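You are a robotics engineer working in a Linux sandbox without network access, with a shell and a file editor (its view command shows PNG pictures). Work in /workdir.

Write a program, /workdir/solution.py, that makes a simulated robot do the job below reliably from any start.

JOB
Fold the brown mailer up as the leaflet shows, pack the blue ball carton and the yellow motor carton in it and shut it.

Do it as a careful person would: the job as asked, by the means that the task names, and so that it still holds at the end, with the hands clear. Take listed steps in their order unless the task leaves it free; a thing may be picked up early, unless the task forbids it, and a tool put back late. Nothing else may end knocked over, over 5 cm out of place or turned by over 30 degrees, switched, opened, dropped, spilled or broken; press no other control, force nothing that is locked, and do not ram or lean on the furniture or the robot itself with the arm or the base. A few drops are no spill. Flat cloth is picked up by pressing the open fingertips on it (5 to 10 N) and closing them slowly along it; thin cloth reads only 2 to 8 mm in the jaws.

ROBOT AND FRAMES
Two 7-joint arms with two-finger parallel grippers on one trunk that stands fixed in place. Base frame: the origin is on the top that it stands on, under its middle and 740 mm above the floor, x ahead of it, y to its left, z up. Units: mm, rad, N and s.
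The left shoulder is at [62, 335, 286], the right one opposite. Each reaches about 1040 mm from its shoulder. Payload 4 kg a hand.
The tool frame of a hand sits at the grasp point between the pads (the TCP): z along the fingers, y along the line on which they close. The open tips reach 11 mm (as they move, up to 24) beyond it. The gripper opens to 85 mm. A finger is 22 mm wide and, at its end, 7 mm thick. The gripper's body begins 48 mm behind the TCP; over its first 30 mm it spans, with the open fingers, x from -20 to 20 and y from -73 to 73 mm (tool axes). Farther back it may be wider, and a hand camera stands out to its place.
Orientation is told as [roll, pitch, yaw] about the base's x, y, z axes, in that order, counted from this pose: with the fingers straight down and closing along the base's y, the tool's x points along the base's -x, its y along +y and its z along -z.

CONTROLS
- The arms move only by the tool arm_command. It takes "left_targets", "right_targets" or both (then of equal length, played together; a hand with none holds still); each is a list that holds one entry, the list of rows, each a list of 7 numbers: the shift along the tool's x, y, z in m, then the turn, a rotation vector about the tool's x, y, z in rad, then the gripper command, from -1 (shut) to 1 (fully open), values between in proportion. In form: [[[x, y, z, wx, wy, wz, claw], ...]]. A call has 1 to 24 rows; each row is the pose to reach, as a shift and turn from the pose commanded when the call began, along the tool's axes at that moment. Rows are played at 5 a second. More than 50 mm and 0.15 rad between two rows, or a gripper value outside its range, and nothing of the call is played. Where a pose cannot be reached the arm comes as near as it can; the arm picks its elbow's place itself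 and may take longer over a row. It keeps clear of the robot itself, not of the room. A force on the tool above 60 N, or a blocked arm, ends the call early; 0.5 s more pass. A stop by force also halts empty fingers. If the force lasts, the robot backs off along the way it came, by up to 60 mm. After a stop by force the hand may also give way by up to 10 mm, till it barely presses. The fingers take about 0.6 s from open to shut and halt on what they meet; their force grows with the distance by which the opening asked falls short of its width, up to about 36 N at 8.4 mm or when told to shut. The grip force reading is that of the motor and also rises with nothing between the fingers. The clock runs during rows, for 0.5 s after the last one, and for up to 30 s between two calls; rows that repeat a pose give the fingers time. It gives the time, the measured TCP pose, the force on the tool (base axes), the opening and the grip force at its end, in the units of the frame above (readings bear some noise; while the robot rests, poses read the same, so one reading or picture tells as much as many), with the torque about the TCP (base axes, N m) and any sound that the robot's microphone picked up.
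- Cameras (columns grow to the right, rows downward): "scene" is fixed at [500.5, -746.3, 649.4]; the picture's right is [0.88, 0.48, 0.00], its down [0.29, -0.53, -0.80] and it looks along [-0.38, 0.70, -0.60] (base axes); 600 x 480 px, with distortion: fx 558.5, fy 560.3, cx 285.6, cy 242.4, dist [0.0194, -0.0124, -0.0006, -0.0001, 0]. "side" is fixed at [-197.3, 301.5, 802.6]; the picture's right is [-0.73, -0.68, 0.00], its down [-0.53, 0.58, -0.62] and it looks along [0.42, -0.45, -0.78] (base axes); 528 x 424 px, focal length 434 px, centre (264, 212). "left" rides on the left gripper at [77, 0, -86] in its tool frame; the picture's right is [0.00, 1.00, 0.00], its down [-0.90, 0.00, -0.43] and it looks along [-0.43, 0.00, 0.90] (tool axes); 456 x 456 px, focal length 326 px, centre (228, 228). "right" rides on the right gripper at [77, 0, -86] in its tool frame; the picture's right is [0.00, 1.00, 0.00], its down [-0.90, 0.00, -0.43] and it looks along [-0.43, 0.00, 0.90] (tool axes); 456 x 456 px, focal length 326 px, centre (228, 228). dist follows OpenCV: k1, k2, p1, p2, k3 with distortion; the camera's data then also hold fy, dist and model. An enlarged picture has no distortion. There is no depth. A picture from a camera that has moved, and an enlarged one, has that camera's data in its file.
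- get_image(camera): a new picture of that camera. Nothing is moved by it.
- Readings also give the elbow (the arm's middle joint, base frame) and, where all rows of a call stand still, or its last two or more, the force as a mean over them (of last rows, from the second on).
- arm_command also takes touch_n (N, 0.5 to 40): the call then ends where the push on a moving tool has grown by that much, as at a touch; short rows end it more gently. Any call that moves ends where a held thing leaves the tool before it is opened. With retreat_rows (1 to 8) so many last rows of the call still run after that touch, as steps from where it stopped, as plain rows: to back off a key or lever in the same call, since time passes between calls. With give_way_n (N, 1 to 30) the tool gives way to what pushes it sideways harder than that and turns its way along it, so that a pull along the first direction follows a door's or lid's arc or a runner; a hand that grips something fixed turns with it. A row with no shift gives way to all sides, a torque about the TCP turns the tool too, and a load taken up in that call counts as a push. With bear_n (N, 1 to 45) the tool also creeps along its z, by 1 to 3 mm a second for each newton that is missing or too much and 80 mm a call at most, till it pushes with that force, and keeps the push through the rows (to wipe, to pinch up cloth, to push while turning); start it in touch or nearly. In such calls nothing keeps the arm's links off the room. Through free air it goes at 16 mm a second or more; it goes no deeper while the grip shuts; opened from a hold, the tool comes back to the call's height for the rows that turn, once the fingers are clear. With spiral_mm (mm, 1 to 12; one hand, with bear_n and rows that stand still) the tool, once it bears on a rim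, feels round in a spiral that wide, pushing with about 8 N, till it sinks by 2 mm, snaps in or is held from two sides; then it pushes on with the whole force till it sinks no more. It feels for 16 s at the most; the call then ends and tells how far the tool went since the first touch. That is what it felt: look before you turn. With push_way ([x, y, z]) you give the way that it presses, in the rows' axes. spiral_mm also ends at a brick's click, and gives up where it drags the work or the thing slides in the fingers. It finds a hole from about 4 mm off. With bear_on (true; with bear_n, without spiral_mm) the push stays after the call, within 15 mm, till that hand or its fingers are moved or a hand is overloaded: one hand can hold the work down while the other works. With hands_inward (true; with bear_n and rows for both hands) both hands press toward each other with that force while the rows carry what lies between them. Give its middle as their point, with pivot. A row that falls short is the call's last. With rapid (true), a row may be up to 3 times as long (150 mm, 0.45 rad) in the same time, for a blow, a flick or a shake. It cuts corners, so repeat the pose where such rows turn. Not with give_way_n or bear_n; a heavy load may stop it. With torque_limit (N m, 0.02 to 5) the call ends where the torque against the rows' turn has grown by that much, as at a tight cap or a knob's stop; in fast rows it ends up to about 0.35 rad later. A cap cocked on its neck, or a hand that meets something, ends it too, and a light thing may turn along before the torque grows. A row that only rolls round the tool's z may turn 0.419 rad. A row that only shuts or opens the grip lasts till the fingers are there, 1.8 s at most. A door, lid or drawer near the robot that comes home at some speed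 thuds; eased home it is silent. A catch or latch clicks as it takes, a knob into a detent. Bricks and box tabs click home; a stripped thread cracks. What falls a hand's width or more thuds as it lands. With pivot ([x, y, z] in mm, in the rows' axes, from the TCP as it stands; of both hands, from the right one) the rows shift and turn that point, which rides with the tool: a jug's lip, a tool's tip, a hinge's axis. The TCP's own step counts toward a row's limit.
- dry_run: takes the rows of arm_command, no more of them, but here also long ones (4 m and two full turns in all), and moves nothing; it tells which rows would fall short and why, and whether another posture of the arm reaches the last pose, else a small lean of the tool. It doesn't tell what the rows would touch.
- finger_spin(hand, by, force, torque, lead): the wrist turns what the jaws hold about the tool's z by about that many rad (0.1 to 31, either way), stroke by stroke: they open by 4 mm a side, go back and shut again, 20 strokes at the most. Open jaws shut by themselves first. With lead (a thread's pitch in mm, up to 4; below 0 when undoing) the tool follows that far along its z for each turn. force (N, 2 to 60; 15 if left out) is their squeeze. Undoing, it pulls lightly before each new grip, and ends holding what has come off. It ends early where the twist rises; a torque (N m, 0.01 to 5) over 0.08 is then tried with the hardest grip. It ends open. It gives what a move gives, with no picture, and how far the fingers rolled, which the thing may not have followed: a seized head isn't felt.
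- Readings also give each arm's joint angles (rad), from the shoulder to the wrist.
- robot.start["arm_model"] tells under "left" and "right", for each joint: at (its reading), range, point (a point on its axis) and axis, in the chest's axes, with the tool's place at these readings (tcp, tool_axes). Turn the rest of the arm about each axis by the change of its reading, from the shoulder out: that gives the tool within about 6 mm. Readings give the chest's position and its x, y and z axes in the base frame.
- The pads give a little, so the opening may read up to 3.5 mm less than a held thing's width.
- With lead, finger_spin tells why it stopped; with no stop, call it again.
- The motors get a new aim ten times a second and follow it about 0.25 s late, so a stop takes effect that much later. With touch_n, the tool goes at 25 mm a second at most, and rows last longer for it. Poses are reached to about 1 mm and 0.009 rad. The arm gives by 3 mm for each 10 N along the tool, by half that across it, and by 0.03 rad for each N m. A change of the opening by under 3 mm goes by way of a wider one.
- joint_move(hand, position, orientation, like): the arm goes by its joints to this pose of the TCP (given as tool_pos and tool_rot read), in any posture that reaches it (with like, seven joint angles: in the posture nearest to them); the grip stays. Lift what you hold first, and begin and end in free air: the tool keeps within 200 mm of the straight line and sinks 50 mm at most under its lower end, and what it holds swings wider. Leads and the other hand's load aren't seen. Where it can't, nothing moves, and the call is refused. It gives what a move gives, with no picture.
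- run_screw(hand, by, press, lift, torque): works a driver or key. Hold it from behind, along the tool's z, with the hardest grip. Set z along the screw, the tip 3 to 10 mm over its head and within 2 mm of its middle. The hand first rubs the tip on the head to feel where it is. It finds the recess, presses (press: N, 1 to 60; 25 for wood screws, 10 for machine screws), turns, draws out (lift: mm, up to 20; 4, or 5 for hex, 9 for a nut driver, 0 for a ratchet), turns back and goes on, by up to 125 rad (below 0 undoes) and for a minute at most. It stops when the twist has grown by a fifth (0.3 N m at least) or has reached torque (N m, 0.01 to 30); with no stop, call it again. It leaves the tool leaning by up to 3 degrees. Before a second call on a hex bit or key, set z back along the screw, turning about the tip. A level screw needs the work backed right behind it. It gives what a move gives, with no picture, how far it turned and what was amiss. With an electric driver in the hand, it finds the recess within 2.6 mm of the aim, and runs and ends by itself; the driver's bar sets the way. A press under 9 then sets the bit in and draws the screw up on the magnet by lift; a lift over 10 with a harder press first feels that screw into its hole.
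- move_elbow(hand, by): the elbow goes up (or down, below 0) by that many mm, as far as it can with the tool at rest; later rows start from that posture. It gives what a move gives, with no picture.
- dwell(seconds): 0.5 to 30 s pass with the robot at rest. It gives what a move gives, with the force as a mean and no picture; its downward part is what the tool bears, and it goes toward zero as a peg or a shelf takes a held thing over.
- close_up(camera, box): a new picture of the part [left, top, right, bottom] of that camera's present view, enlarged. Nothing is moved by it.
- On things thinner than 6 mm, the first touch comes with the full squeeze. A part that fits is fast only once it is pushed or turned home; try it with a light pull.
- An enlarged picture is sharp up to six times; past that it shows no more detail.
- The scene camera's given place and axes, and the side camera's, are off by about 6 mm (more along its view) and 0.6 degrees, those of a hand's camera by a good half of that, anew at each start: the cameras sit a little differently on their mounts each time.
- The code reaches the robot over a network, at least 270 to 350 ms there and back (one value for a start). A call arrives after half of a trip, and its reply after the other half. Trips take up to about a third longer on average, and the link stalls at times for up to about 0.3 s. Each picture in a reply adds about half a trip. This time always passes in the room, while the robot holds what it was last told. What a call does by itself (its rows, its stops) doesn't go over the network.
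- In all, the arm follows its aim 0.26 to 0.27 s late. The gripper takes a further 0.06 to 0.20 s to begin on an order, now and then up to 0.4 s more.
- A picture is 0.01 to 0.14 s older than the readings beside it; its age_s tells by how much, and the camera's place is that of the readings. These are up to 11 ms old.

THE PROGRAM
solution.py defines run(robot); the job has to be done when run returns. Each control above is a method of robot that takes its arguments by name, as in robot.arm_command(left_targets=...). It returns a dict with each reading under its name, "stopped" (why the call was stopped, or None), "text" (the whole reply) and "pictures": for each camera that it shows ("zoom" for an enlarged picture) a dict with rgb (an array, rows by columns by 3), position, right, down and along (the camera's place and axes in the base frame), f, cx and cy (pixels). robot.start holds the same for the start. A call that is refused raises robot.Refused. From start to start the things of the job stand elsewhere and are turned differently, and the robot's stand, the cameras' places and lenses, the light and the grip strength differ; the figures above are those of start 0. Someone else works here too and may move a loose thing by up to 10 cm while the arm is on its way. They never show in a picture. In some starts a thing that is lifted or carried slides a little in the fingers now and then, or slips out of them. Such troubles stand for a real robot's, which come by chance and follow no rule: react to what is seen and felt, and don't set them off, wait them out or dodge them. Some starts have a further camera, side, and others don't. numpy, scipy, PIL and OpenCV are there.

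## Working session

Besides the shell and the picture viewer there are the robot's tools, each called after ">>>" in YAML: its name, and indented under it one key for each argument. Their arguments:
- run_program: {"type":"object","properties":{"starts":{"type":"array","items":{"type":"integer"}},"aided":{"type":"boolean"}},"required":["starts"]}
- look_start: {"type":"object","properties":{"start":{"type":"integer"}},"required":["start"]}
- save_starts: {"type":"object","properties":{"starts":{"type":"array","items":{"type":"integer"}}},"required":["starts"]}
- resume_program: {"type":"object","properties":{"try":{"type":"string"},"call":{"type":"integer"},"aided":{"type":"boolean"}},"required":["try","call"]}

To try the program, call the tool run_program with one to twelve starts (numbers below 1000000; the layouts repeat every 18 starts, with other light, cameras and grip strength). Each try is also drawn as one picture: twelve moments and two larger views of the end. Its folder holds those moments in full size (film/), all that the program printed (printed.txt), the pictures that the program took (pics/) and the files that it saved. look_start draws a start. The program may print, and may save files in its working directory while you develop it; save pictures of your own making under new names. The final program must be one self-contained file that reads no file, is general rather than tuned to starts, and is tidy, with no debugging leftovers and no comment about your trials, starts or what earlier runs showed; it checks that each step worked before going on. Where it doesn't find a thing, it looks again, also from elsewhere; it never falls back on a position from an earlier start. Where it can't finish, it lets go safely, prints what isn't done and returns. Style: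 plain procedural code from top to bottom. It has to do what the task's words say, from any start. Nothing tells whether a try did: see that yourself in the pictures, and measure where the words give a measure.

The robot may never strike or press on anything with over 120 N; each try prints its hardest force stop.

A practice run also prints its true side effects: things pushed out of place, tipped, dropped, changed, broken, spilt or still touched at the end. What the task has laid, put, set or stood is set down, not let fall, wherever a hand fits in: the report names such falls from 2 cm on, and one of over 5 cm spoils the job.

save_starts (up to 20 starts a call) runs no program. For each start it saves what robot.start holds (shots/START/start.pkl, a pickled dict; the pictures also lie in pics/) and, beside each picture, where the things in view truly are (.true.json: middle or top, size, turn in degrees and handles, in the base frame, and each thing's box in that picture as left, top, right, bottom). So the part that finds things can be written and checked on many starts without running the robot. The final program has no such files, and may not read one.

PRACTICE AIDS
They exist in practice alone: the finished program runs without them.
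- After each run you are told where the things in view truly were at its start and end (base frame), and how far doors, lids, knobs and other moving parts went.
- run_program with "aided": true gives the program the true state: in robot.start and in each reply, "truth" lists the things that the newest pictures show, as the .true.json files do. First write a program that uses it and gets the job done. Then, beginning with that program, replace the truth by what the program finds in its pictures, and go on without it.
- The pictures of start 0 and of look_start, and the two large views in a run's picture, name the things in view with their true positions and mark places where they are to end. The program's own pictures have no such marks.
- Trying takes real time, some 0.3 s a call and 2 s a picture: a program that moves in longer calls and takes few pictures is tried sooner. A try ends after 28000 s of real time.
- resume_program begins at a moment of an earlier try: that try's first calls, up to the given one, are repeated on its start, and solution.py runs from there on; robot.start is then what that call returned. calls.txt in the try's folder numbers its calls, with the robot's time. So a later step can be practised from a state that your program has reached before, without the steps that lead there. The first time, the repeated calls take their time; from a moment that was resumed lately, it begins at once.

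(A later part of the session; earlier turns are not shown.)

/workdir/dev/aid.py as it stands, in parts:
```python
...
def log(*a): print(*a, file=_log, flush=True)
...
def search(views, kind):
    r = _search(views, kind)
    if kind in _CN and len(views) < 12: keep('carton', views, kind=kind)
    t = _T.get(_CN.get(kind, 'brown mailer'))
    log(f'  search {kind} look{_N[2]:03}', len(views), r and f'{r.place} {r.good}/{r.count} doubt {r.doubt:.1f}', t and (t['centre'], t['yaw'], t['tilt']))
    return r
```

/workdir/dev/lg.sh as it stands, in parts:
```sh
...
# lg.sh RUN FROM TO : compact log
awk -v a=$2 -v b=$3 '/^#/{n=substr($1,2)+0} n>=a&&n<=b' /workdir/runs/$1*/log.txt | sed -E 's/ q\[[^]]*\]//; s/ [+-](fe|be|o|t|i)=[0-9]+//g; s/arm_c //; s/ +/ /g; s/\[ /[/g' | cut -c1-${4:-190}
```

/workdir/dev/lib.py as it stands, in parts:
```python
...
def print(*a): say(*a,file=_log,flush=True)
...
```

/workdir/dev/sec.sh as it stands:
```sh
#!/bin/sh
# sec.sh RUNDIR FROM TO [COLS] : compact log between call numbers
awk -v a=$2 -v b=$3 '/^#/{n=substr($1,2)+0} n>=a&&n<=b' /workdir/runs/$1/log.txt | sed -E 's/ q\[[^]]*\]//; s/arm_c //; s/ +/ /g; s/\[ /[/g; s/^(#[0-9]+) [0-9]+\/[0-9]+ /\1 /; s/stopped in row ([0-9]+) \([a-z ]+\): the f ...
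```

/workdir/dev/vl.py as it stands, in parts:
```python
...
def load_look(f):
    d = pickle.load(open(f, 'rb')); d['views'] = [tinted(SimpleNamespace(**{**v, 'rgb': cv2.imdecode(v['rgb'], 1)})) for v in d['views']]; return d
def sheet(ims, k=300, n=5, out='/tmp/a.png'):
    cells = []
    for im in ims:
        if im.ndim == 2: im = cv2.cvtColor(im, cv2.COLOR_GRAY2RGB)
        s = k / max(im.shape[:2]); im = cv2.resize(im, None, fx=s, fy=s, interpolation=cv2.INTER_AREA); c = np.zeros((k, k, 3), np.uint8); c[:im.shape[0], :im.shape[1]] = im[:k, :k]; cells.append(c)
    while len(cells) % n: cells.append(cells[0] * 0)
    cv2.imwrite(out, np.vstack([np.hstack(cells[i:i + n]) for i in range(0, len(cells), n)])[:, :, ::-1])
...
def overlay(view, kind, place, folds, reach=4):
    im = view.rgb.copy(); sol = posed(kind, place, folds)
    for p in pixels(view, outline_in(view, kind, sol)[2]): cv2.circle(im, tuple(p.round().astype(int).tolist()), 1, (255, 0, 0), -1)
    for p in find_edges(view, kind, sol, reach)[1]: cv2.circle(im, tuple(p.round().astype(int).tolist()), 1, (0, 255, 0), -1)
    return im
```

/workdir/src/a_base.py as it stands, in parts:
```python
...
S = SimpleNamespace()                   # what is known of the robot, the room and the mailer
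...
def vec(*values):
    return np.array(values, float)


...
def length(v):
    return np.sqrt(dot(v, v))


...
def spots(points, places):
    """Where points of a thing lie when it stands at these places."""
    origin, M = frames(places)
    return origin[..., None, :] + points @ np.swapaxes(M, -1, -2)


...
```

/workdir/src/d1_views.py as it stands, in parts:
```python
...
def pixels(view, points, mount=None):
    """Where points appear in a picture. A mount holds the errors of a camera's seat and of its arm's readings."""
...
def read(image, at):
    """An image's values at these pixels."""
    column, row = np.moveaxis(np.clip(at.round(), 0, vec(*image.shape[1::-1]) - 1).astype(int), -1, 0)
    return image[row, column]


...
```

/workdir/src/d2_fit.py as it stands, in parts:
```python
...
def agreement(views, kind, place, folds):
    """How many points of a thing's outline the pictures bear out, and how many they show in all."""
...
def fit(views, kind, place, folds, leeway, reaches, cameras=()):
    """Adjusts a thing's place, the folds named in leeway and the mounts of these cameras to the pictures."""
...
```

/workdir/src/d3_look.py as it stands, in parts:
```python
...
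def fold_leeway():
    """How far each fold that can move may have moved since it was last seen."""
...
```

```bash
cd /workdir && dev/sec.sh 036_start1 186 253 215 | sed -E 's/\+fe=[0-9]+ |-fe=[0-9]+ |\+be=[0-9]+ |-be=[0-9]+ //g; s/roll_side>//'
```

```text
#186 arrange>slide l tip[-1 -102 28] F[0.1 -0.2 0.5] w2.7 front=90 back=76 @269,-80,-60 tilt1 
#187 arrange>slide l tip[-57 -55 28] F[-0.1 -0.8 1. ] w2.7 front=90 back=76 @269,-79,-60 tilt1 
 look015 ['sc', 'si', 'ri'] 255/278 doubt 0.8 0.1s [-1.5 1.9 0. ] {'-be': '88/81'}
#191 joint enter>approach>swing_to r tip[37 167 281] F[0.1 -0.2 -0.5] w0.0 front=90 back=76 @269,-79,-60 tilt1 
#192 enter>approach r tip[35 167 44] F[-0.1 0.5 -0.1] w0.0 front=90 back=76 @269,-79,-60 tilt1 
#193 roll_side r tip[35 88 42] F[-0.5 -0.8 0.2] w0.0 front=90 back=87 @269,-80,-60 tilt1 
#194 roll_side r tip[37 58 46] F[1.5 3.2 0.8] w0.0 front=93 back=93 lid=7 +w=6 @267,-81,-61 tilt2 
#195 roll_side r tip[36 69 44] F[0.3 0.7 0.3] w0.0 front=91 back=92 lid=3 +w=3 @269,-80,-60 tilt1 
#196 roll_side r tip[34 169 42] F[0.4 0.9 -0.2] w0.0 front=90 back=90 @269,-80,-60 
#197 enter>approach>rise r tip[38 169 284] F[0. -0.7 -0.1] w0.0 front=90 back=90 @269,-80,-60 
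#198 joint enter>approach>swing_to r tip[244 -8 278] F[0.2 -0. 0.2] w0.0 front=90 back=90 @269,-80,-60 
#199 enter>approach r tip[241 -8 22] F[-0.4 -0.3 0.2] w0.0 front=90 back=89 @269,-80,-60 
#200 roll_side l tip[-64 -55 35] F[0.3 0.7 0.8] w2.9 front=90 back=88 -o=11 @265,-74,-60 tilt12 
#201 roll_side r tip[206 -8 8] F[0.6 0.5 -0.2] w0.0 front=90 back=88 -o=11 @265,-74,-60 tilt12 
#202 roll_side l tip[-58 -54 28] F[-1.6 -0.2 0.6] w2.7 front=90 back=87 +o=11 +t=7 +i=6 @267,-76,-60 
#203 roll_side r tip[130 -9 78] F[0.1 0.9 -0.1] w55.2 front=90 back=87 +o=81 +t=5 +i=4 @267,-76,-60 
#204 roll_side r tip[75 -10 33] F[-1.2 -0.1 1.9] w39.0 front=90 back=87 +o=90 +t=99 +i=34 @267,-76,-60 
#205 roll_side r tip[83 -10 15] F[-3.8 0.1 5.8] w23.1 front=90 back=87 +o=89 +t=90 +i=74 @267,-77,-60 
#206 lock_side r tip[89 -9 14] F[-0.9 -0.6 10. ] w9.4 front=90 back=87 +o=90 +t=72 +i=108 @267,-76,-60 
#207 lock_side r tip[89 -9 8] F[-0.6 -0.8 8.9] w9.4 front=90 back=87 +o=90 +t=81 +i=100 @267,-76,-60 ['heard: click, click']
#208 lock_side r tip[89 -10 14] F[0.1 0.8 1. ] w40.0 front=90 back=87 +o=90 +t=81 +i=99 @267,-76,-60 
#209 lock_side r tip[88 -10 81] F[0.4 0.2 -0.1] w0.0 front=90 back=87 +o=90 +t=81 +i=99 @267,-76,-60 
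#210 lock_side r tip[88 -9 70] F[-0.2 0.3 0.5] w0.0 front=90 back=87 +o=90 +t=81 +i=99 @267,-76,-60 
#211 lock_side r tip[88 -10 63] F[-0.1 -2.6 20.3] w0.0 front=90 back=87 +o=90 +t=88 +i=92 @267,-76,-60 
#212 lock_side r tip[87 -9 77] F[1.5 -0.3 0.1] w0.0 front=90 back=87 +o=90 +t=88 +i=91 @267,-76,-60 
#213 rise r tip[88 -11 277] F[-1.5 0.2 0.8] w0.0 front=90 back=87 +o=90 +t=88 +i=91 @267,-76,-60 
 look016 ['sc', 'si', 'ri'] 222/243 doubt 0.8 0.6s [-0.4 2.4 -0.1] {'-be': '89/81'}
== roll_side rt=722 front=90 back=87 +o=90 +t=88 +i=91 @267,-76,-60
 choose 1 0.0s [266.6 -73.6 -60.1] side -1 margin -64 {'work': 'right', 'hold': 'left'} {'work': 0, 'hold': (58, 10, -1)} {'work': 0.0, 'hold': 20.0}
 choose 4246 0.4s [300. 40. -135.] side -1 margin 36 {'work': 'left', 'hold': 'right'} {'work': 0, 'hold': (58, 10, -1)} {'work': -20.0, 'hold': 0.0}
#217 arrange>slide l tip[-119 35 28] F[-0.8 0.1 -1.2] w2.7 front=90 back=87 +o=90 +t=88 +i=91 @283,-16,-97 
#218 arrange>slide l tip[-137 1 29] F[0.1 -0.2 -0.6] w2.7 front=90 back=87 +o=90 +t=88 +i=91 @301,41,-135 
#219 arrange>slide l tip[-58 -55 28] F[-1.1 -0.3 -0.7] w2.7 front=90 back=87 +o=90 +t=88 +i=91 @301,41,-135 
 look017 ['sc', 'si', 'ri'] 275/295 doubt 0.6 0.1s [-0.7 2.1 0.2] {'-be': '89/81'}
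#223 take_hold>let_go>set_grip l tip[-55 -52 29] F[-0.8 1.2 0.9] w29.9 front=90 back=87 +o=90 +t=88 +i=91 @301,41,-135 
#224 hold_front>take_hold>let_go l tip[-55 -52 76] F[-0.8 0.9 0.8] w29.9 front=90 back=87 +o=90 +t=88 +i=91 @301,41,-135 
#225 take_hold>let_go>rise l tip[-56 -51 277] F[0.1 0.1 -0.1] w29.9 front=90 back=87 +o=90 +t=88 +i=91 @301,41,-135 
#226 joint park>travel>swing_to l tip[-183 -112 316] F[-1.1 -1.3 -0.6] w29.9 front=90 back=87 +o=90 +t=88 +i=91 @301,41,-135 
#227 joint take_hold>approach>swing_to r tip[58 -54 276] F[0.1 -0.1 0.6] w0.0 front=90 back=87 +o=90 +t=88 +i=91 @301,41,-135 
 look018 ['sc', 'si', 'le', 'ri'] 406/410 doubt 0.4 0.2s [-1.7 1.5 0.3] {'-be': '90/81'}
#232 hold_front>take_hold>approach r tip[59 -52 79] F[-0.2 -0.4 -0.1] w34.1 front=90 back=87 +o=90 +t=88 +i=91 @301,41,-135 
#233 hold_front>take_hold>pinch r tip[59 -53 28] F[0.5 -0.4 0.5] w34.1 front=90 back=87 +o=90 +t=88 +i=91 @301,41,-135 
#234 hold_front>take_hold>pinch r tip[59 -53 27] F[-0.4 0.1 0.5] w2.9 front=90 back=87 +o=90 +t=88 +i=91 @300,42,-135 
#235 joint enter>approach>swing_to l tip[-244 -8 279] F[-0.6 0.2 0. ] w29.9 front=90 back=87 +o=90 +t=88 +i=91 @300,42,-135 
#236 enter>approach l tip[-243 -5 20] F[-0.6 0.1 -0.1] w0.0 front=90 back=87 +o=90 +t=88 +i=91 @300,42,-135 
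#237 roll_side r tip[65 -53 35] F[0.4 -0.4 -0.2] w2.9 front=90 back=87 +o=90 +t=88 +i=91 @298,41,-135 tilt12 
#238 roll_side l tip[-207 -6 7] F[-1.1 1. 0. ] w0.0 front=90 back=87 +o=90 +t=88 +i=91 @298,40,-135 tilt12 
#239 roll_side r tip[59 -54 27] F[0.5 0.2 0.4] w2.9 front=90 back=87 +o=90 +t=88 +i=91 -o=11 -t=6 -i=6 @300,42,-135 
#240 roll_side l tip[-128 -7 79] F[-0.1 -0.4 0.6] w55.0 front=89 back=87 +o=90 +t=88 +i=91 -o=83 -t=5 -i=4 @300,42,-135 
#241 roll_side l tip[-75 -7 34] F[-0.9 -1.2 3.4] w38.7 front=90 back=87 +o=90 +t=88 +i=91 -o=90 -t=99 -i=33 @300,41,-135 
#242 roll_side l tip[-82 -6 17] F[0.8 -0.8 10.4] w24.1 front=90 back=87 +o=90 +t=88 +i=91 -o=89 -t=94 -i=68 @300,41,-135 
#243 lock_side l tip[-87 -6 17] F[1.5 -1.3 10. ] w18.9 front=90 back=87 +o=90 +t=88 +i=91 -o=89 -t=80 -i=89 @301,43,-135 
#244 lock_side l tip[-89 -6 11] F[-2.1 -0.1 12.2] w9.6 front=90 back=87 +o=90 +t=88 +i=91 -o=90 -t=82 -i=99 @300,41,-135 ['heard: click, click']
#245 lock_side l tip[-88 -7 13] F[0.3 -0.4 0.2] w39.5 front=90 back=87 +o=90 +t=88 +i=91 -o=90 -t=82 -i=98 @300,42,-135 
#246 lock_side l tip[-87 -7 84] F[1.1 0.2 0.4] w0.2 front=90 back=87 +o=90 +t=88 +i=91 -o=90 -t=82 -i=98 @300,42,-135 
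#247 lock_side l tip[-87 -7 73] F[-0.1 -1.2 0.1] w0.2 front=90 back=87 +o=90 +t=88 +i=91 -o=90 -t=82 -i=98 @300,42,-135 
#248 lock_side l tip[-87 -6 63] F[1.5 -3.5 15.7] w0.2 front=90 back=87 +o=90 +t=88 +i=91 -o=90 -t=90 -i=90 @300,42,-135 
#249 lock_side l tip[-86 -7 78] F[-0.1 0.1 0.5] w0.2 front=90 back=87 +o=90 +t=88 +i=91 -o=90 -t=90 -i=89 @300,42,-135 
#250 rise l tip[-87 -10 275] F[0.1 0.1 0.6] w0.2 front=90 back=87 +o=90 +t=88 +i=91 -o=90 -t=90 -i=89 @300,42,-135 
 look019 ['sc', 'si', 'le'] 272/277 doubt 1.0 0.8s [-0.4 1.2 -0.1] {'-t': '-1/90'}
 MISS [-0.4 1.2 -0.1]
== roll_side rt=848 front=90 back=87 +o=90 +t=88 +i=91 -o=90 -t=90 -i=89 @300,42,-135
 search blue look020 2 [265.8 330.5 105.7] 31/40 doubt 8.0 ([267.0, 330.0, 13.0], 109.0, 0)
```

```bash
cd /workdir && cat > dev/sec.sh <<'E'
#!/bin/sh
# sec.sh RUNDIR FROM TO [COLS] [DROP-REGEX] : compact log between call numbers; folds that did not change are left out
python3 - "$@" <<'P'
import sys,re
run,a,b=sys.argv[1],int(sys.argv[2]),int(sys.argv[3]); cols=int(sys.argv[4]) if len(sys.argv)>4 else 190; drop=sys.argv[5] if len(sys.argv)>5 else None
n=0; last={}
for l in open(f'/workdir/runs/{run}/log.txt'):
    l=l.rstrip()
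    if l.startswith('#'): n=int(l.split()[0][1:])
    if not a<=n<=b: continue
    l=re.sub(r' q\[[^]]*\]','',l).replace('arm_c ','').replace('np.float64',''); l=re.sub(' +',' ',l).replace('[ ','[')
    l=re.sub(r'^(#\d+) \d+/\d+ ',r'\1 ',l); l=re.sub(r'stopped in row (\d+) \([a-z ]+\): the force on the tool changed.{0,32}',r'TOUCH\1',l)
    if drop and re.search(drop,l): continue
    if l.startswith(('#','==')):
        now=dict(re.findall(r' ([+\-a-z]+)=(-?\d+)',l)); now.pop('rt',None); m=re.search(r' @\S+',l); now['@']=m and m.group(0)
        l=re.sub(r' ([+\-a-z]+)=(-?\d+)',lambda m:'' if last.get(m.group(1))==m.group(2) else m.group(0),l)
        if m and last.get('@')==now['@']: l=l.replace(now['@'],'')
        if m: last=now
        l=re.sub(r'^(#\d+ (?:joint |dwell |move_ )?)\S*?([a-z_]+>?[a-z_]*) ([lr] tip)',r'\1\2 \3',l)
        l=re.sub(r' F\[([^]]*)\]',lambda m:'' if max(abs(float(x)) for x in m.group(1).split())<2 else m.group(0),l)
    print(l[:cols])
P
E
grep -B1 MISS runs/036_start8/log.txt | cut -c1-220; dev/sec.sh 036_start8 247 338 230
```

```text
  look009 ['sc', 'si', 'ri'] 262/282 doubt 0.8 0.7s [-0.2  1.5  0.5] {'+be': '-0/-13', '-fe': '31/86'}
  MISS [-0.2  1.5  0.5]
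--
  look015 ['sc', 'si', 'ri'] 288/308 doubt 0.8 0.7s [-0.2 -0.2 -0.2] {'-t': '1/81'}
  MISS [-0.2 -0.2 -0.2]
--
  look019 ['sc', 'si', 'le'] 215/221 doubt 0.8 0.7s [-0.2  0.7 -0.2] {'+t': '1/82'}
  MISS [-0.2  0.7 -0.2]
#250 joint go_and_see>swing_to l tip[314 223 322] w0.1 front=90 back=84 +fe=90 +be=89 +o=90 +t=82 +i=98 +w=-9 -fe=90 -be=89 -o=90 -t=81 -i=98 @330,-320,75
 search blue look021 3 [80.9 139.8 69.4] 34/52 doubt 3.9 ([82.0, 139.0, 13.0], 67.0, 0)
 choose 1 0.0s [330. -320. 75.] side 0 margin 45 {'work': 'right'} {'work': 0} {'work': 0.0}
#252 let_go>set_grip r tip[-58 -54 28] w30.1
#253 pack>let_go r tip[-58 -54 78] w30.1
#254 let_go>rise r tip[-59 -55 276] w30.1
#255 joint travel>swing_to l tip[558 -74 797] w0.1
#256 joint travel>swing_to r tip[377 360 277] w30.1
#257 pick_up>travel r tip[379 361 145] w64.3
#259 move_carton>pick_up r tip[377 358 43] w64.3
#260 move_carton>pick_up r tip[377 359 15] w64.3
#261 move_carton>pick_up r tip[376 359 11] w43.9
#262 move_carton>pick_up r tip[376 358 84] w33.9 stopped in row 7 (right hand): the held thing left the tool; the commanded pose is now the
!! back_off Failed('the right hand did not get through (stopped in row 7 (right hand): the held thing left the tool; the commanded pose is now the measured one)')
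#263 back_off>back_off r tip[385 358 132] w33.9
#264 back_off>rise r tip[383 359 275] w33.9
#265 joint travel>swing_to l tip[558 -74 796] w0.1
#266 joint travel>swing_to r tip[217 -39 317] w33.9
 look022 ['sc', 'si', 'ri'] 295/296 doubt 0.6 0.8s [-0.8 -0. -0.1] {}
 search blue look023 2 [81.8 139.1 89. ] 23/44 doubt 15.9 ([83.0, 138.0, 13.0], 69.0, 0)
#272 joint go_and_see>swing_to r tip[366 208 322] w33.9
 search blue look024 3 [82. 137.7 71.6] 38/66 doubt 3.0 ([83.0, 138.0, 13.0], 69.0, 0)
 choose 1 0.0s [329.2 -320. 74.9] side 0 margin 45 {'work': 'right'} {'work': 0} {'work': 0.0}
#274 joint travel>swing_to l tip[558 -74 796] w0.1
#275 joint travel>swing_to r tip[375 359 278] w33.9
#276 pick_up>travel r tip[376 359 144] w63.6
#278 move_carton>pick_up r tip[376 357 44] w63.6
#279 move_carton>pick_up r tip[375 357 14] w63.6
#280 move_carton>pick_up r tip[374 357 10] w44.0
#281 move_carton>pick_up r tip[374 357 100] w44.0
#282 joint travel>swing_to l tip[558 -74 796] w0.1
#283 move_carton>carry r tip[-26 7 99] w44.0
 look025 ['sc', 'si', 'ri'] 190/192 doubt 0.7 0.1s [0. 0.9 0. ] {}
#287 move_carton>set_down r tip[-26 7 90] w44.0
#288 move_carton>set_down r tip[-27 8 9] w44.0 TOUCH22
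#289 move_carton>set_down r tip[-27 7 10] w51.4
#290 move_carton>set_down r tip[-27 7 171] w51.4
 search blue look026 3 [318.5 -343.9 164.4] 46/47 doubt 2.6 ([319.0, -344.0, 12.0], -15.0, 0)
== pack rt=1025
 search yellow look027 2 [6. 168.9 74.7] 11/14 doubt 14.7 ([9.0, 162.0, 14.0], 77.0, 0)
#296 go_and_see>rise r tip[-26 7 282] w51.4
#297 joint go_and_see>swing_to r tip[323 301 324] w51.4
 search yellow look028 3 [6.8 163.6 76.3] 29/33 doubt 4.4 ([9.0, 162.0, 14.0], 77.0, 0)
 choose 1 0.0s [330. -319.1 75. ] side 0 margin -58 {'work': 'left'} {'work': 0} {'work': 0.0}
 choose 4088 0.1s [270. -230. 75.] side 0 margin 38 {'work': 'left'} {'work': 0} {'work': 0.0}
#299 joint travel>swing_to r tip[-3 -32 319] w51.4
#300 joint approach>swing_to l tip[48 -55 278] w0.1
 look029 ['sc', 'si', 'le', 'ri'] 351/353 doubt 0.5 0.1s [-0.6 0.7 -0. ] {}
#305 take_hold>approach l tip[47 -53 76] w34.1
#306 take_hold>pinch l tip[48 -53 27] w34.1
#307 take_hold>pinch l tip[48 -53 27] w2.7 @328,-319,75
#308 arrange>slide l tip[119 27 28] w2.7 @270,-231,75
#309 arrange>slide l tip[47 -53 27] w2.7 @269,-231,75
 look030 ['sc', 'si', 'le', 'ri'] 259/260 doubt 0.6 0.1s [-1.5 0.3 0.2] {}
#314 let_go>set_grip l tip[49 -56 28] w29.9
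#315 pack>let_go l tip[49 -55 78] w29.9
#316 let_go>rise l tip[48 -55 278] w29.9
#317 joint travel>swing_to l tip[317 349 277] w29.9
#318 pick_up>travel l tip[318 349 146] w56.0
#320 move_carton>pick_up l tip[316 349 47] w56.0
#321 move_carton>pick_up l tip[316 350 17] w56.0
#322 move_carton>pick_up l tip[317 350 15] w36.0
#323 move_carton>pick_up l tip[317 350 104] w36.0
#324 joint travel>swing_to r tip[-151 -245 319] w51.4
#325 move_carton>carry l tip[263 45 104] w36.0
#326 move_carton>carry l tip[28 8 102] w36.0
 look031 ['sc', 'si', 'le', 'ri'] 262/267 doubt 0.7 0.2s [-0.5 0.1 0.1] {}
#331 move_carton>set_down l tip[28 7 93] w36.0
#332 move_carton>set_down l tip[28 7 14] w36.0 TOUCH22
#333 move_carton>set_down l tip[28 7 14] w42.4
#334 move_carton>set_down l tip[28 6 176] w42.4
 search yellow look032 4 [271.5 -201.4 165.2] 56/56 doubt 3.2 ([271.0, -202.0, 13.0], 165.0, 0)
== pack rt=1124
 choose 1 0.1s [268.5 -230.9 75.1] side -1 margin -29 {'work': 'right', 'hold_lid': 'left'} {'work': 0, 'hold_lid': (0, 1)} {'work': 0.0, 'hold_lid': 0.0}
 choose 4045 0.9s [300. -230. 75.] side 1 margin 40 {'work': 'left', 'hold_lid': 'right'} {'work': 0, 'hold_lid': (0, 1)} {'work': -20.0, 'hold_lid': 0.0}
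```

```bash
cd /workdir && dev/sec.sh 036_start1 253 440 200
```

```text
#256 joint go_and_see>swing_to l tip[-139 -75 265] w0.2 front=90 back=87 +fe=90 +be=89 +o=90 +t=88 +i=91 -fe=90 -be=89 -o=90 -t=90 -i=89 @300,42,-135
 search blue look021 3 [265. 332.6 108.9] 54/62 doubt 2.5 ([267.0, 330.0, 13.0], 109.0, 0)
 choose 1 0.0s [300. 42. -135.] side 0 margin 45 {'work': 'right'} {'work': 1} {'work': 0.0}
#258 let_go>set_grip r tip[59 -54 27] w30.0
#259 pack>let_go r tip[58 -54 78] w30.0
#260 let_go>rise r tip[59 -55 277] w30.0
#261 joint travel>swing_to l tip[-462 -126 460] w0.2
#262 joint travel>swing_to r tip[-183 -236 278] w30.0
#263 pick_up>travel r tip[-182 -235 147] w64.1
#265 move_carton>pick_up r tip[-183 -236 47] w64.1
#266 move_carton>pick_up r tip[-184 -235 18] w64.1
#267 move_carton>pick_up r tip[-185 -237 14] w44.1
#268 move_carton>pick_up r tip[-185 -237 103] F[-0. -0.6 -2.1] w44.1
#269 move_carton>carry r tip[-89 -96 105] w44.1
#270 move_carton>carry r tip[-27 9 105] w44.1
 look022 ['sc', 'si', 'ri'] 214/218 doubt 1.2 0.1s [-1.8 0.5 0.2] {}
#274 move_carton>set_down r tip[-27 9 94] w44.1
#275 move_carton>set_down r tip[-27 10 13] w44.1 TOUCH23
#276 move_carton>set_down r tip[-26 10 14] w51.4 @301,42,-135
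#277 move_carton>set_down r tip[-26 9 173] w51.4
 search blue look023 3 [316.2 63.1 134.7] 18/18 doubt 2.3 ([316.0, 62.0, 12.0], -45.0, 0)
== pack rt=916
 search yellow look024 2 [194.2 303.6 119.6] 17/21 doubt 11.5 ([197.0, 299.0, 14.0], 119.0, 0)
#283 go_and_see>rise r tip[-26 9 282] w51.4
#284 joint go_and_see>swing_to r tip[-51 -31 270] w51.4
 search yellow look025 3 [193.7 301.1 118.2] 38/42 doubt 3.5 ([197.0, 299.0, 14.0], 119.0, 0)
 choose 1 0.0s [298.2 42.5 -134.8] side 0 margin 41 {'work': 'right'} {'work': 0} {'work': 20.0}
#286 joint travel>swing_to r tip[-115 -258 281] w51.4
#287 pick_up>travel r tip[-114 -259 149] w56.4
#289 move_carton>pick_up r tip[-111 -256 50] w56.4
#290 move_carton>pick_up r tip[-112 -257 19] w56.4
#291 move_carton>pick_up r tip[-112 -258 17] w36.1
#292 move_carton>pick_up r tip[-112 -257 106] w36.1
#293 move_carton>carry r tip[-26 -105 107] w36.1
#294 move_carton>carry r tip[30 9 107] w36.1
 look026 ['sc', 'si', 'ri'] 215/217 doubt 1.0 0.1s [-0.7 3.2 -0.1] {}
#298 move_carton>set_down r tip[31 10 98] w36.1
#299 move_carton>set_down r tip[31 9 16] w36.1 TOUCH23
#300 move_carton>set_down r tip[31 8 17] w43.1 @300,42,-135
#301 move_carton>set_down r tip[30 8 177] w43.1
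 search yellow look027 3 [280.7 21.2 130.5] 18/19 doubt 3.5 ([281.0, 21.0, 13.0], -45.0, 0)
== pack rt=974
 choose 1 0.1s [300.3 45.2 -135.1] side -1 margin 39 {'work': 'left', 'hold_lid': 'right'} {'work': 0, 'hold_lid': (0, -1)} {'work': 0.0, 'hold_lid': 0.0}
#305 approach>rise r tip[32 8 281] w43.1
#306 joint approach>swing_to r tip[0 72 278] w43.1
 look028 ['sc', 'si', 'ri'] 258/270 doubt 0.9 0.1s [-1.4 3. -0.1] {}
#310 enter>approach r tip[0 72 231] w63.9
#311 fold_wing>pinch_lid r tip[0 72 158] w63.9
#312 fold_wing>pinch_lid r tip[0 62 152] w2.9 lid=3
#313 joint approach>swing_to l tip[-186 92 280] w0.2
#314 enter>approach l tip[-189 90 113] w0.2 @301,42,-135
#315 fold_wing>sweep l tip[-127 90 115] w0.2
#316 fold_wing>sweep l tip[-54 45 117] w0.2 -w=168
#317 dwell fold_wing>sweep>wait
#318 fold_wing>sweep l tip[-168 21 116] w0.2 -w=99
#319 fold_wing>rise l tip[-167 21 282] w0.2
#320 let_go>set_grip r tip[0 62 155] w49.9
#321 fold_wing>let_go r tip[-1 63 205] w49.9
#322 let_go>rise r tip[1 60 278] w49.9
 look029 ['sc', 'si', 'le', 'ri'] 341/347 doubt 0.7 0.3s [-0.4 0.9 0.5] {}
== fold_wing rt=1033
 choose 1 0.0s [300.6 42.9 -134.5] side 1 margin -41 {'work': 'left', 'hold_lid': 'right'} {'work': 0, 'hold_lid': (0, 1)} {'work': 20.0, 'hold_lid': 20.0}
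 choose 4959 0.5s [300. 40. -45.] side 1 margin 45 {'work': 'right', 'hold_lid': 'left'} {'work': 0, 'hold_lid': (0, 1)} {'work': 0.0, 'hold_lid': 0.0}
#327 joint travel>swing_to r tip[10 340 463] w49.9
#328 joint approach>swing_to l tip[58 -55 276] w0.2
 look030 ['sc', 'si', 'le'] 288/289 doubt 0.7 0.1s [-1. 1.3 -0.4] {}
#332 take_hold>approach l tip[58 -52 77] w34.0
#333 take_hold>pinch l tip[58 -54 27] w34.0
#334 take_hold>pinch l tip[58 -53 26] w3.0 @300,42,-136
#335 arrange>slide l tip[56 62 27] w3.0 @302,39,-45
#336 arrange>slide l tip[59 -54 27] w3.0 @301,39,-45
 look031 ['sc', 'si', 'le'] 138/141 doubt 1.6 0.1s [0.4 -0.8 -0.5] {}
#340 joint go_and_see>swing_to r tip[140 80 324] w49.9 @301,40,-45
 look032 ['sc', 'si', 'le', 'ri'] 207/210 doubt 0.6 0.1s [-0.8 0.7 -0.5] {}
#342 let_go>set_grip l tip[60 -54 27] w30.1 @301,39,-45
#343 fold_wing>let_go l tip[59 -54 78] w30.1
#344 let_go>rise l tip[58 -52 237] w30.1 ['left hand out of reach, approached as far as the arm can: row 5 (row 5: the arm would meet the other arm; short by 39.0 mm and 0.0 rad)']
#345 REFUSED joint_move right it found no way there; nothing moved
#346 joint travel>swing_to r tip[181 61 391] w49.9
#347 REFUSED joint_move right it found no way there; nothing moved
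#348 REFUSED joint_move right it found no way there; nothing moved
#349 travel>swing_to r tip[190 59 407] w49.9 ['right hand out of reach, approached as far as the arm can: row 2 (row 2: the arm would meet the other arm; short by 14.0 mm and 0.105 rad)']
!! back_off Failed('the right hand did not get through')
#350 back_off>back_off l tip[63 -53 267] w30.1 ['left hand out of reach, approached as far as the arm can: row 4 (row 4: the arm would meet the other arm; short by 10.0 mm and 0.0 rad)']
#351 joint travel>swing_to l tip[-116 185 317] w30.1
 look033 ['sc', 'si', 'le', 'ri'] 333/342 doubt 0.5 1.1s [-0.9 1.7 -0.1] {}
 choose 1 0.0s [300.1 40.7 -45.1] side 1 margin 45 {'work': 'right', 'hold_lid': 'left'} {'work': 0, 'hold_lid': (0, 1)} {'work': 0.0, 'hold_lid': 0.0}
#356 joint travel>swing_to r tip[220 43 463] w49.9
#357 joint approach>swing_to l tip[1 71 276] w30.1
 look034 ['sc', 'si', 'le', 'ri'] 333/342 doubt 0.9 0.1s [-0.4 2. -0.1] {}
#362 enter>approach l tip[-1 71 231] w64.1
#363 fold_wing>pinch_lid l tip[-1 72 159] w64.1
#364 fold_wing>pinch_lid l tip[-1 62 152] w3.4 lid=2 @303,41,-45
#365 joint approach>swing_to r tip[189 91 283] w49.9 lid=3 @304,42,-45
#366 enter>approach r tip[185 93 115] w0.1 @305,43,-45
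#367 fold_wing>sweep r tip[126 91 116] w0.1
#368 fold_wing>sweep r tip[53 44 116] w0.1 +w=168 @304,43,-45
#369 dwell fold_wing>sweep>wait
#370 fold_wing>sweep r tip[167 21 115] w0.1 +w=98
#371 fold_wing>rise r tip[167 21 281] w0.1
#372 let_go>set_grip l tip[-1 62 156] w50.0
#373 fold_wing>let_go l tip[0 63 207] w50.0
#374 let_go>rise l tip[-1 63 280] w50.0
 look035 ['sc', 'si', 'le', 'ri'] 338/342 doubt 0.8 0.4s [0.4 0.9 -0.4] {}
== fold_wing rt=1163
 choose 1 0.0s [304.4 43.9 -45.4] side 0 margin -51 {'bend': 'right', 'tuck': 'right', 'hold_back': 'left'} {'bend': 1, 'tuck': 1, 'hold_back': 0} {'bend': 0.0, 'tuck': 0.0, 'hold_back': 0.0}
 choose 5229 1.4s [330. -50. 15.] side 0 margin 45 {'bend': 'right', 'tuck': 'right', 'hold_back': 'left'} {'bend': 1, 'tuck': 1, 'hold_back': 30} {'bend': 0.0, 'tuck': 0.0, 'hold_back': 0.0}
#379 joint travel>swing_to r tip[339 -8 460] w0.1
#380 joint approach>swing_to l tip[59 -54 280] w50.0
 look036 ['sc', 'si', 'le'] 289/289 doubt 0.6 0.1s [-0.8 0.5 -0.5] {}
#384 take_hold>approach l tip[57 -54 78] w33.9
#385 take_hold>pinch l tip[57 -53 27] w33.9 @306,43,-44
#386 take_hold>pinch l tip[56 -54 26] w3.0 @306,42,-46
#387 arrange>slide l tip[119 -40 27] w3.0 @321,-3,-16
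#388 arrange>slide l tip[102 -57 27] w3.0 @334,-47,15
#389 arrange>slide l tip[58 -52 26] w3.0
 look037 ['sc', 'si', 'le'] 173/188 doubt 1.4 0.1s [0.4 1.5 -0.7] {}
#393 let_go>set_grip l tip[53 -55 26] w29.9 @334,-46,15
#394 shut_lid>let_go l tip[53 -55 77] w29.9 -w=98
#395 let_go>rise l tip[55 -55 277] w29.9
#396 joint approach>swing_to l tip[4 111 283] w29.9
 look038 ['sc', 'si', 'le', 'ri'] 296/309 doubt 0.9 0.1s [0.2 0.3 1.2] {}
#401 enter>approach l tip[5 111 26] w0.1
#402 shut_lid l tip[2 74 26] w0.1
#403 shut_lid l tip[3 66 26] w0.1
#404 joint approach>swing_to r tip[0 72 275] w0.1
#405 enter>approach r tip[-1 72 232] w64.2
#406 shut_lid>pinch_lid r tip[-1 73 182] w64.2
#407 shut_lid>pinch_lid r tip[-1 63 175] w3.0 flap=3 @334,-46,16
#408 shut_lid r tip[0 55 170] F[0.4 -2. 0. ] w3.1 flap=72 @335,-45,17
#409 dwell shut_lid>wait
#410 shut_lid r tip[-1 57 174] w30.1 flap=40 @335,-46,17
#411 shut_lid r tip[0 11 228] w30.1
#412 approach>rise r tip[1 11 283] w30.1
#413 joint approach>swing_to r tip[0 84 277] w30.1
#414 enter>approach r tip[0 85 213] w30.1
#415 shut_lid r tip[1 54 206] w30.1 lid=4
#416 shut_lid r tip[0 17 192] w35.0 back=91 lid=11 flap=49 @335,-46,16
#417 shut_lid r tip[0 -10 168] w45.1 lid=26 flap=57 @336,-46,16
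#418 shut_lid r tip[0 -28 143] F[-0.3 -0.4 2.7] w45.1 lid=38 flap=68
#419 shut_lid r tip[0 -30 129] F[0. -2.4 3. ] w45.1 lid=44 flap=77 @334,-42,16
#420 shut_lid r tip[-1 -24 118] F[0.7 -2.3 3.1] w45.6 lid=46 flap=95
#421 shut_lid r tip[-1 -15 111] F[0.1 -3.3 3.5] w45.6 flap=111
#422 shut_lid r tip[-1 -18 97] F[1.5 -2.3 3.3] w45.1 lid=53 flap=114
#423 shut_lid r tip[-1 -19 84] F[0. -3.4 1.7] w45.5 lid=59
#424 shut_lid r tip[-1 -23 80] F[-0.7 -2.8 5.2] w46.1 lid=65 flap=105
#425 shut_lid r tip[-1 -36 78] F[-1.2 -0.5 3.9] w71.2 lid=67 @335,-44,16
#426 shut_lid r tip[0 -40 69] F[-0.7 0.5 3.4] w72.2 lid=78 flap=100 @336,-44,16
#427 shut_lid r tip[0 -42 59] F[0.6 2. 2.3] w72.2 front=89 lid=88 flap=92 @336,-45,16
#428 shut_lid r tip[0 -42 56] F[0.3 1.2 4.5] w72.7 lid=91 flap=88
#429 dwell shut_lid>wait
#430 shut_lid r tip[-1 -43 115] w71.8
#431 shut_lid>rise r tip[-3 -42 283] w71.8
#432 shut_lid l tip[3 111 26] w0.1
#433 shut_lid>let_go l tip[3 111 76] w0.1
#434 let_go>rise l tip[2 111 283] w0.1
 look039 ['sc', 'si', 'le', 'ri'] 289/299 doubt 0.6 0.6s [-1.1 2.3 -0.4] {}
== shut_lid rt=1314
!! back_off None
#439 joint travel>swing_to l tip[45 218 316] w0.1
#440 joint travel>swing_to r tip[-42 -206 324] w71.7
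```

```bash
cd /workdir && cat > /tmp/q3.py <<'E'
exec(open('/workdir/dev/vl.py').read())
def restore(f):
    d=load_look(f); vars(S).update(d['S'])
    for v in d['views']: v.tint-=S.casts[v.name]
    return d
d=restore('runs/036_start8/look009.pkl'); views=d['views']; print(S.folds, d['true_folds'])
f=fit(views,'mailer',S.place,S.folds,fold_leeway(),(10,6,4))
for name in d['unsure']:
    print(name,[(a,)+tuple(map(int,agreement(views,'mailer',f.place,{**f.folds,name:a}))) for a in range(0,121,10)])
ims=[]
for v in views:
    c=pixels(v,spots(vec(0,0,50)[None],f.place))[0].astype(int); r=int(v.focal[0]*260/length(v.eye-f.place*vec(1,1,0)))
    im=overlay(v,'mailer',f.place,f.folds); im=cv2.copyMakeBorder(im,400,400,400,400,0); ims.append(im[400+c[1]-r:400+c[1]+r,400+c[0]-r:400+c[0]+r])
sheet(ims,k=480,n=3)
E
python3 /tmp/q3.py
```

```text
{'front': np.float64(92.47478024630958), 'back': np.float64(79.3446115401425), 'lid': np.float64(4.165299396196534), 'flap': np.float64(2.3842548800582053), ('wing', 1): np.float64(-5.2488929410450655), ('front ear', 1): np.float64(-0.7179605420435189), ('back ear', 1): np.float64(-0.3099463943933524), ('outer', 1): np.float64(0.6053451387764394), ('inner', 1): np.float64(0.5892077733668426), ('wing', -1): np.float64(1.6322090332475505), ('front ear', -1): 82, ('back ear', -1): 86, ('outer', -1): np.float64(-0.23121924030683993), ('inner', -1): np.float64(-0.7325110197071998)} {'front': 90.1, 'back': 73.6, 'lid': 0.6, 'flap': 1.3, ('front ear', 1): -0.9, ('back ear', 1): -13.1, ('outer', 1): 0.0, ('top', 1): 0.9, ('inner', 1): 0.8, ('wing', 1): -9.1, ('front ear', -1): 85.5, ('back ear', -1): 80.8, ('outer', -1): 0.1, ('top', -1): -0.0, ('inner', -1): -0.0, ('wing', -1): 0.1}
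('back ear', -1) [(0, 231, 265), (10, 236, 269), (20, 247, 275), (30, 253, 276), (40, 258, 278), (50, 254, 274), (60, 260, 280), (70, 260, 280), (80, 260, 280), (90, 254, 274), (100, 254, 274), (110, 254, 274), (120, 254, 274)]
('front ear', -1) [(0, 238, 270), (10, 247, 272), (20, 255, 277), (30, 269, 289), (40, 266, 286), (50, 260, 280), (60, 260, 280), (70, 260, 280), (80, 254, 274), (90, 254, 274), (100, 254, 274), (110, 254, 274), (120, 254, 274)]
```

View /tmp/a.png

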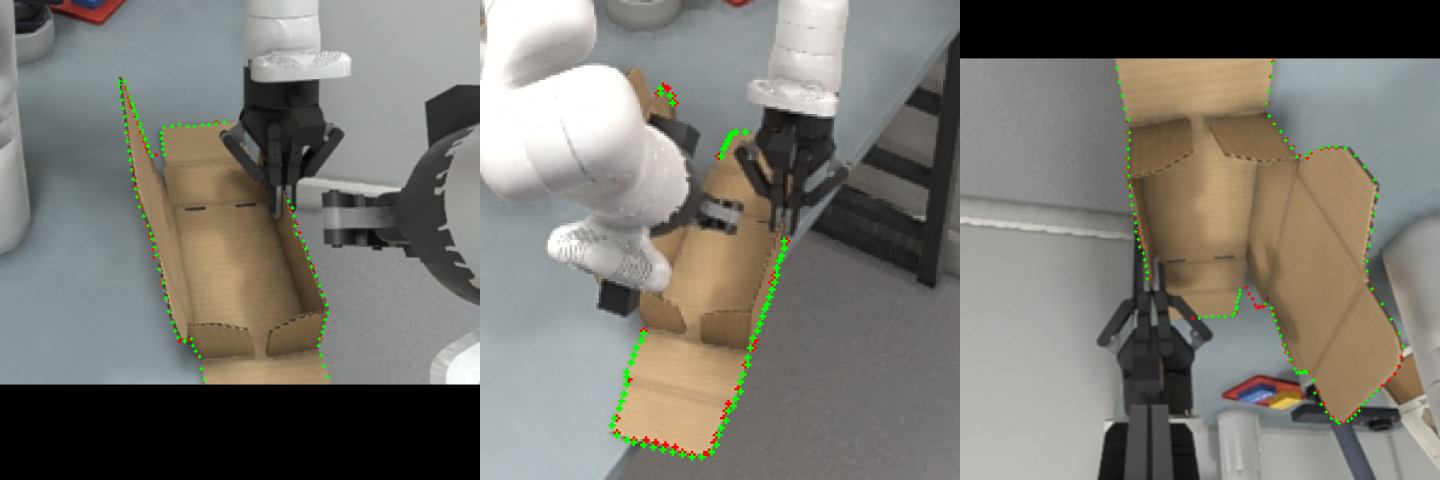

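```bash
cd /workdir && dev/sec.sh 036_start8 172 204 200; dev/sec.sh 036_start8 233 247 200; dev/sec.sh 036_start9 36 62 200;  dev/sec.sh 036_start6 36 52 200; dev/sec.sh 036_start0 61 100 200 | grep -v "approach\|look0"
```

```text
#175 take_hold>approach l tip[59 -55 78] w34.0 front=82 back=78 +fe=81 +be=86 +w=-9 -fe=85 -be=81 @331,-322,120
#176 take_hold>pinch l tip[59 -56 28] w34.0
#177 take_hold>pinch l tip[59 -56 28] w2.7 front=90 back=77 @332,-320,120
#178 joint approach>swing_to r tip[-37 168 281] w30.3
#179 enter>approach r tip[-39 167 42] w0.2
#180 roll_side r tip[-36 88 42] w0.2 back=86
#181 roll_side r tip[-37 58 44] w0.2 front=93 back=93 lid=6 -w=8 @334,-320,120 tilt2
#182 roll_side r tip[-38 70 43] w0.2 front=90 back=92 lid=3 -w=3 @333,-320,120
#183 roll_side r tip[-37 170 42] w0.2 back=88 @332,-320,120
#184 approach>rise r tip[-37 169 283] w0.2 back=87
#185 joint approach>swing_to r tip[-244 -9 278] w0.2
#186 enter>approach r tip[-244 -7 24] w0.2
#187 roll_side l tip[65 -56 35] w3.1 back=86 +o=12 @331,-318,120 tilt12
#188 roll_side r tip[-209 -7 9] w0.2 @332,-318,120 tilt12
#189 roll_side l tip[60 -56 28] F[2.5 -0.4 2.8] w3.1 -o=10 -t=6 -i=5 @332,-319,120
#190 roll_side r tip[-130 -7 78] w55.1 back=83 -fe=89 -be=88 -o=81 -t=5 -i=4
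#191 roll_side r tip[-76 -7 32] F[1.3 -1. 2.1] w38.5 back=84 -fe=90 -be=90 -o=90 -t=89 -i=49 @332,-320,120
#192 roll_side r tip[-83 -8 13] F[4.2 -1.1 5.6] w21.3 -fe=89 -be=89 -o=89 -t=84 -i=83 @333,-320,120
#193 roll_side>lock_side r tip[-84 -8 12] F[3.2 -0.5 -0.6] w20.2 -t=81 -i=87 @333,-321,120 stopped in row 2 (right hand): the held thing left the tool; the commanded pose is now the
#194 roll_side>lock_side r tip[-90 -9 13] F[4.7 -0.1 2.2] w9.1 -fe=90 -be=90 -o=90 -t=72 -i=108 @334,-321,120
#195 roll_side>lock_side r tip[-89 -9 13] F[6.1 0. 16.8] w9.1 front=91 -t=74 -i=106 @333,-321,120 tilt1
#196 roll_side>lock_side r tip[-91 -8 15] w40.3 front=90 -t=75 -i=104 @332,-320,120
#197 roll_side>lock_side r tip[-89 -8 83] w0.0
#198 roll_side>lock_side r tip[-89 -8 72] w0.0
#199 roll_side>lock_side r tip[-89 -9 64] F[1.9 -0.7 12.3] w0.0 front=91 -be=89 -t=81 -i=98 tilt1 ['heard: click, click']
#200 roll_side>lock_side r tip[-89 -7 78] w0.0
#201 roll_side>rise r tip[-88 -8 275] w0.0
 look015 ['sc', 'si', 'ri'] 288/308 doubt 0.8 0.7s [-0.2 -0.2 -0.2] {'-t': '1/81'}
 MISS [-0.2 -0.2 -0.2]
== roll_side rt=743
 choose 1 0.0s [332. -320. 120.] side 1 margin -17 {'work': 'left', 'hold': 'right'} {'work': 0, 'hold': (-58, -10, 1)} {'work': 0.0, 'hold': 20.0}
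 choose 3503 0.3s [330. -320. 75.] side 1 margin 41 {'work': 'left', 'hold': 'right'} {'work': 0, 'hold': (-58, -10, 1)} {'work': 0.0, 'hold': 20.0}
#233 roll_side l tip[129 -8 78] w55.0 front=90 back=84 +fe=89 +be=88 +o=82 +t=5 +i=4 +w=-9 -fe=90 -be=89 -o=90 -t=81 -i=98 @330,-320,75
#234 roll_side l tip[75 -10 35] F[1.9 0.4 4.7] w37.3 +fe=90 +be=90 +o=90 +t=91 +i=44
#235 roll_side l tip[85 -9 15] F[4.2 1.8 6.8] w18.0 +fe=89 +be=89 +o=89 +t=76 +i=94
#236 roll_side>lock_side l tip[85 -8 12] w20.4 +t=80 +i=88 stopped in row 1 (left hand): the held thing left the tool; the commanded pose is now the
#237 roll_side>lock_side l tip[90 -8 12] w9.0 +fe=90 +be=90 +o=90 +t=70 +i=110 @330,-319,75
#238 roll_side>lock_side l tip[90 -8 12] F[1.5 2.5 9.4] w9.0 @330,-320,75
#239 roll_side>lock_side l tip[90 -8 13] w40.6 +t=72 +i=108
#240 roll_side>lock_side l tip[88 -8 82] w0.1 +i=107
#241 roll_side>lock_side l tip[89 -8 71] w0.1
#242 roll_side>lock_side l tip[87 -9 64] F[2.8 2. 10.3] w0.1 +t=82 +i=98 ['heard: click, click']
#243 roll_side>lock_side l tip[88 -8 77] w0.1 +be=89
#244 roll_side>rise l tip[87 -8 276] w0.1
 look019 ['sc', 'si', 'le'] 215/221 doubt 0.8 0.7s [-0.2 0.7 -0.2] {'+t': '1/82'}
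 MISS [-0.2 0.7 -0.2]
== roll_side rt=923
 search blue look020 2 [79.5 139. 60.8] 17/30 doubt 12.8 ([82.0, 139.0, 13.0], 67.0, 0)
#37 joint travel>swing_to r tip[-43 -388 329] w85.1 @149,158,51
#38 joint approach>swing_to l tip[-15 23 291] w85.1
 look002 ['sc', 'si', 'le', 'ri'] 286/291 doubt 0.5 0.4s [-0.1 -0.2 0.1] {}
#43 enter>approach l tip[-10 30 19] w0.1
#44 drag>touch_card l tip[-12 29 8] w0.1 TOUCH8
#45 drag>press l tip[61 -61 8] F[-2.2 2.9 5.5] w0.1 @206,162,53
#46 drag>let_go l tip[62 -62 56] w0.1
#47 let_go>rise l tip[63 -60 275] w0.1
 look003 ['sc', 'si', 'le', 'ri'] 322/328 doubt 0.5 0.2s [0.5 0.1 -0.2] {}
 choose 1 0.1s [206.5 162.1 52.8] side 0 margin 0 {'hold': 'right', 'work': 'left'} {'work': (30, 0), 'hold': (50, 1)} {'work': 0.0, 'hold': 20.0}
 choose 227 0.6s [251.5 117.1 52.8] side 0 margin 35 {'hold': 'right', 'work': 'left'} {'work': (30, 0), 'hold': (25, 1)} {'work': 0.0, 'hold': 20.0}
 choose 1 0.1s [206.5 162.1 52.8] side 0 margin 45 {'work': 'left'} {'work': (210, 1)} {'work': 0.0}
#52 joint approach>swing_to l tip[12 30 279] w0.1
 look004 ['sc', 'si', 'le', 'ri'] 330/334 doubt 0.5 0.1s [0.7 -0.2 -0.1] {}
#57 enter>approach l tip[13 29 17] w0.1
#58 drag>touch_card l tip[12 30 8] w0.1 TOUCH7
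#59 drag>press l tip[-4 -82 8] F[-0.5 2.8 8.2] w0.1 @250,125,53
#60 drag>let_go l tip[-5 -83 57] w0.1
#61 let_go>rise l tip[-6 -84 277] w0.1
 look005 ['sc', 'si', 'le', 'ri'] 376/384 doubt 0.5 0.2s [0.9 -0.5 0. ] {}
 choose 1 0.1s [250.9 124.5 53. ] side 0 margin 33 {'hold': 'right', 'work': 'left'} {'work': (30, 0), 'hold': (25, 1)} {'work': 0.0, 'hold': 20.0}
#37 joint approach>swing_to l tip[-24 1 290] w85.3 @189,-193,37
 look002 ['sc', 'si', 'le'] 248/252 doubt 0.7 0.1s [1.2 -0.3 -0.3] {}
#41 enter>approach l tip[-32 0 19] w0.0
#42 drag>touch_card l tip[-31 -1 8] w0.0 TOUCH8
#43 drag>press l tip[64 -7 8] F[-3.1 0.7 5.8] w0.0 @234,-163,39
#44 drag>let_go l tip[65 -6 55] w0.0 @235,-163,39
#45 let_go>rise l tip[65 -6 274] w0.0
 look003 ['sc', 'si', 'le'] 289/297 doubt 0.6 0.1s [0.6 -0.3 0.4] {}
 choose 1 0.1s [235.6 -163.3 39.4] side 0 margin 41 {'hold': 'left', 'work': 'right'} {'work': (30, 0), 'hold': (0, -1)} {'work': 0.0, 'hold': 20.0}
#49 joint approach>swing_to l tip[0 15 278] w0.0
 look004 ['sc', 'si', 'le'] 335/343 doubt 0.4 0.1s [0.4 -0.5 0.3] {}
#61 joint travel>swing_to r tip[131 -279 460] w0.0 front=82 @228,-193,63
#67 take_hold>pinch l tip[59 -54 27] w34.5
#68 take_hold>pinch l tip[59 -54 26] w2.7 front=90 @229,-193,63
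#69 arrange>slide l tip[-9 -126 27] w2.7 front=89 @258,-254,39 tilt1
#71 arrange>slide l tip[2 -9 27] w2.7 @257,-182,-41
#72 arrange>slide l tip[-157 36 29] w2.7 @241,-48,-135 tilt1
#74 arrange>slide l tip[57 -54 27] w2.7 front=90 @240,-49,-135 tilt1
#78 let_go>set_grip l tip[60 -55 28] w30.0 front=82
#79 take_hold>let_go l tip[62 -53 78] w30.0
#80 let_go>rise l tip[60 -55 275] w30.0
#87 take_hold>pinch l tip[-49 -53 28] w33.8
#88 take_hold>pinch l tip[-48 -53 27] w3.0 front=90 @242,-50,-135
#89 raise_back l tip[-63 -59 47] F[2.1 1.6 9. ] w3.4 front=76 -o=3 -t=9 @253,-41,-134 tilt13
#92 raise_back r tip[36 263 10] F[-0.1 2.6 0.2] w0.0 front=77 @252,-41,-134 tilt13
#93 raise_back l tip[-47 -54 32] F[-0. 1.4 3.9] w3.4 front=89 back=2 lid=2 @245,-51,-134 tilt5
#94 let_go>set_grip l tip[-47 -54 33] w29.7 front=82 @244,-51,-134 tilt5
#95 raise_back>let_go l tip[-49 -57 78] w29.7 tilt5
#96 let_go>rise l tip[-48 -58 278] w29.7 @244,-50,-134 tilt5
#99 bear_down>touch_card l tip[-141 -11 12] w0.0 back=4 lid=4 @243,-49,-135 tilt3 TOUCH7
#100 bear_down>press l tip[-141 -11 9] F[-0.5 -5. 26. ] w0.0 back=6 lid=5 -o=2 @242,-48,-135 tilt2
```

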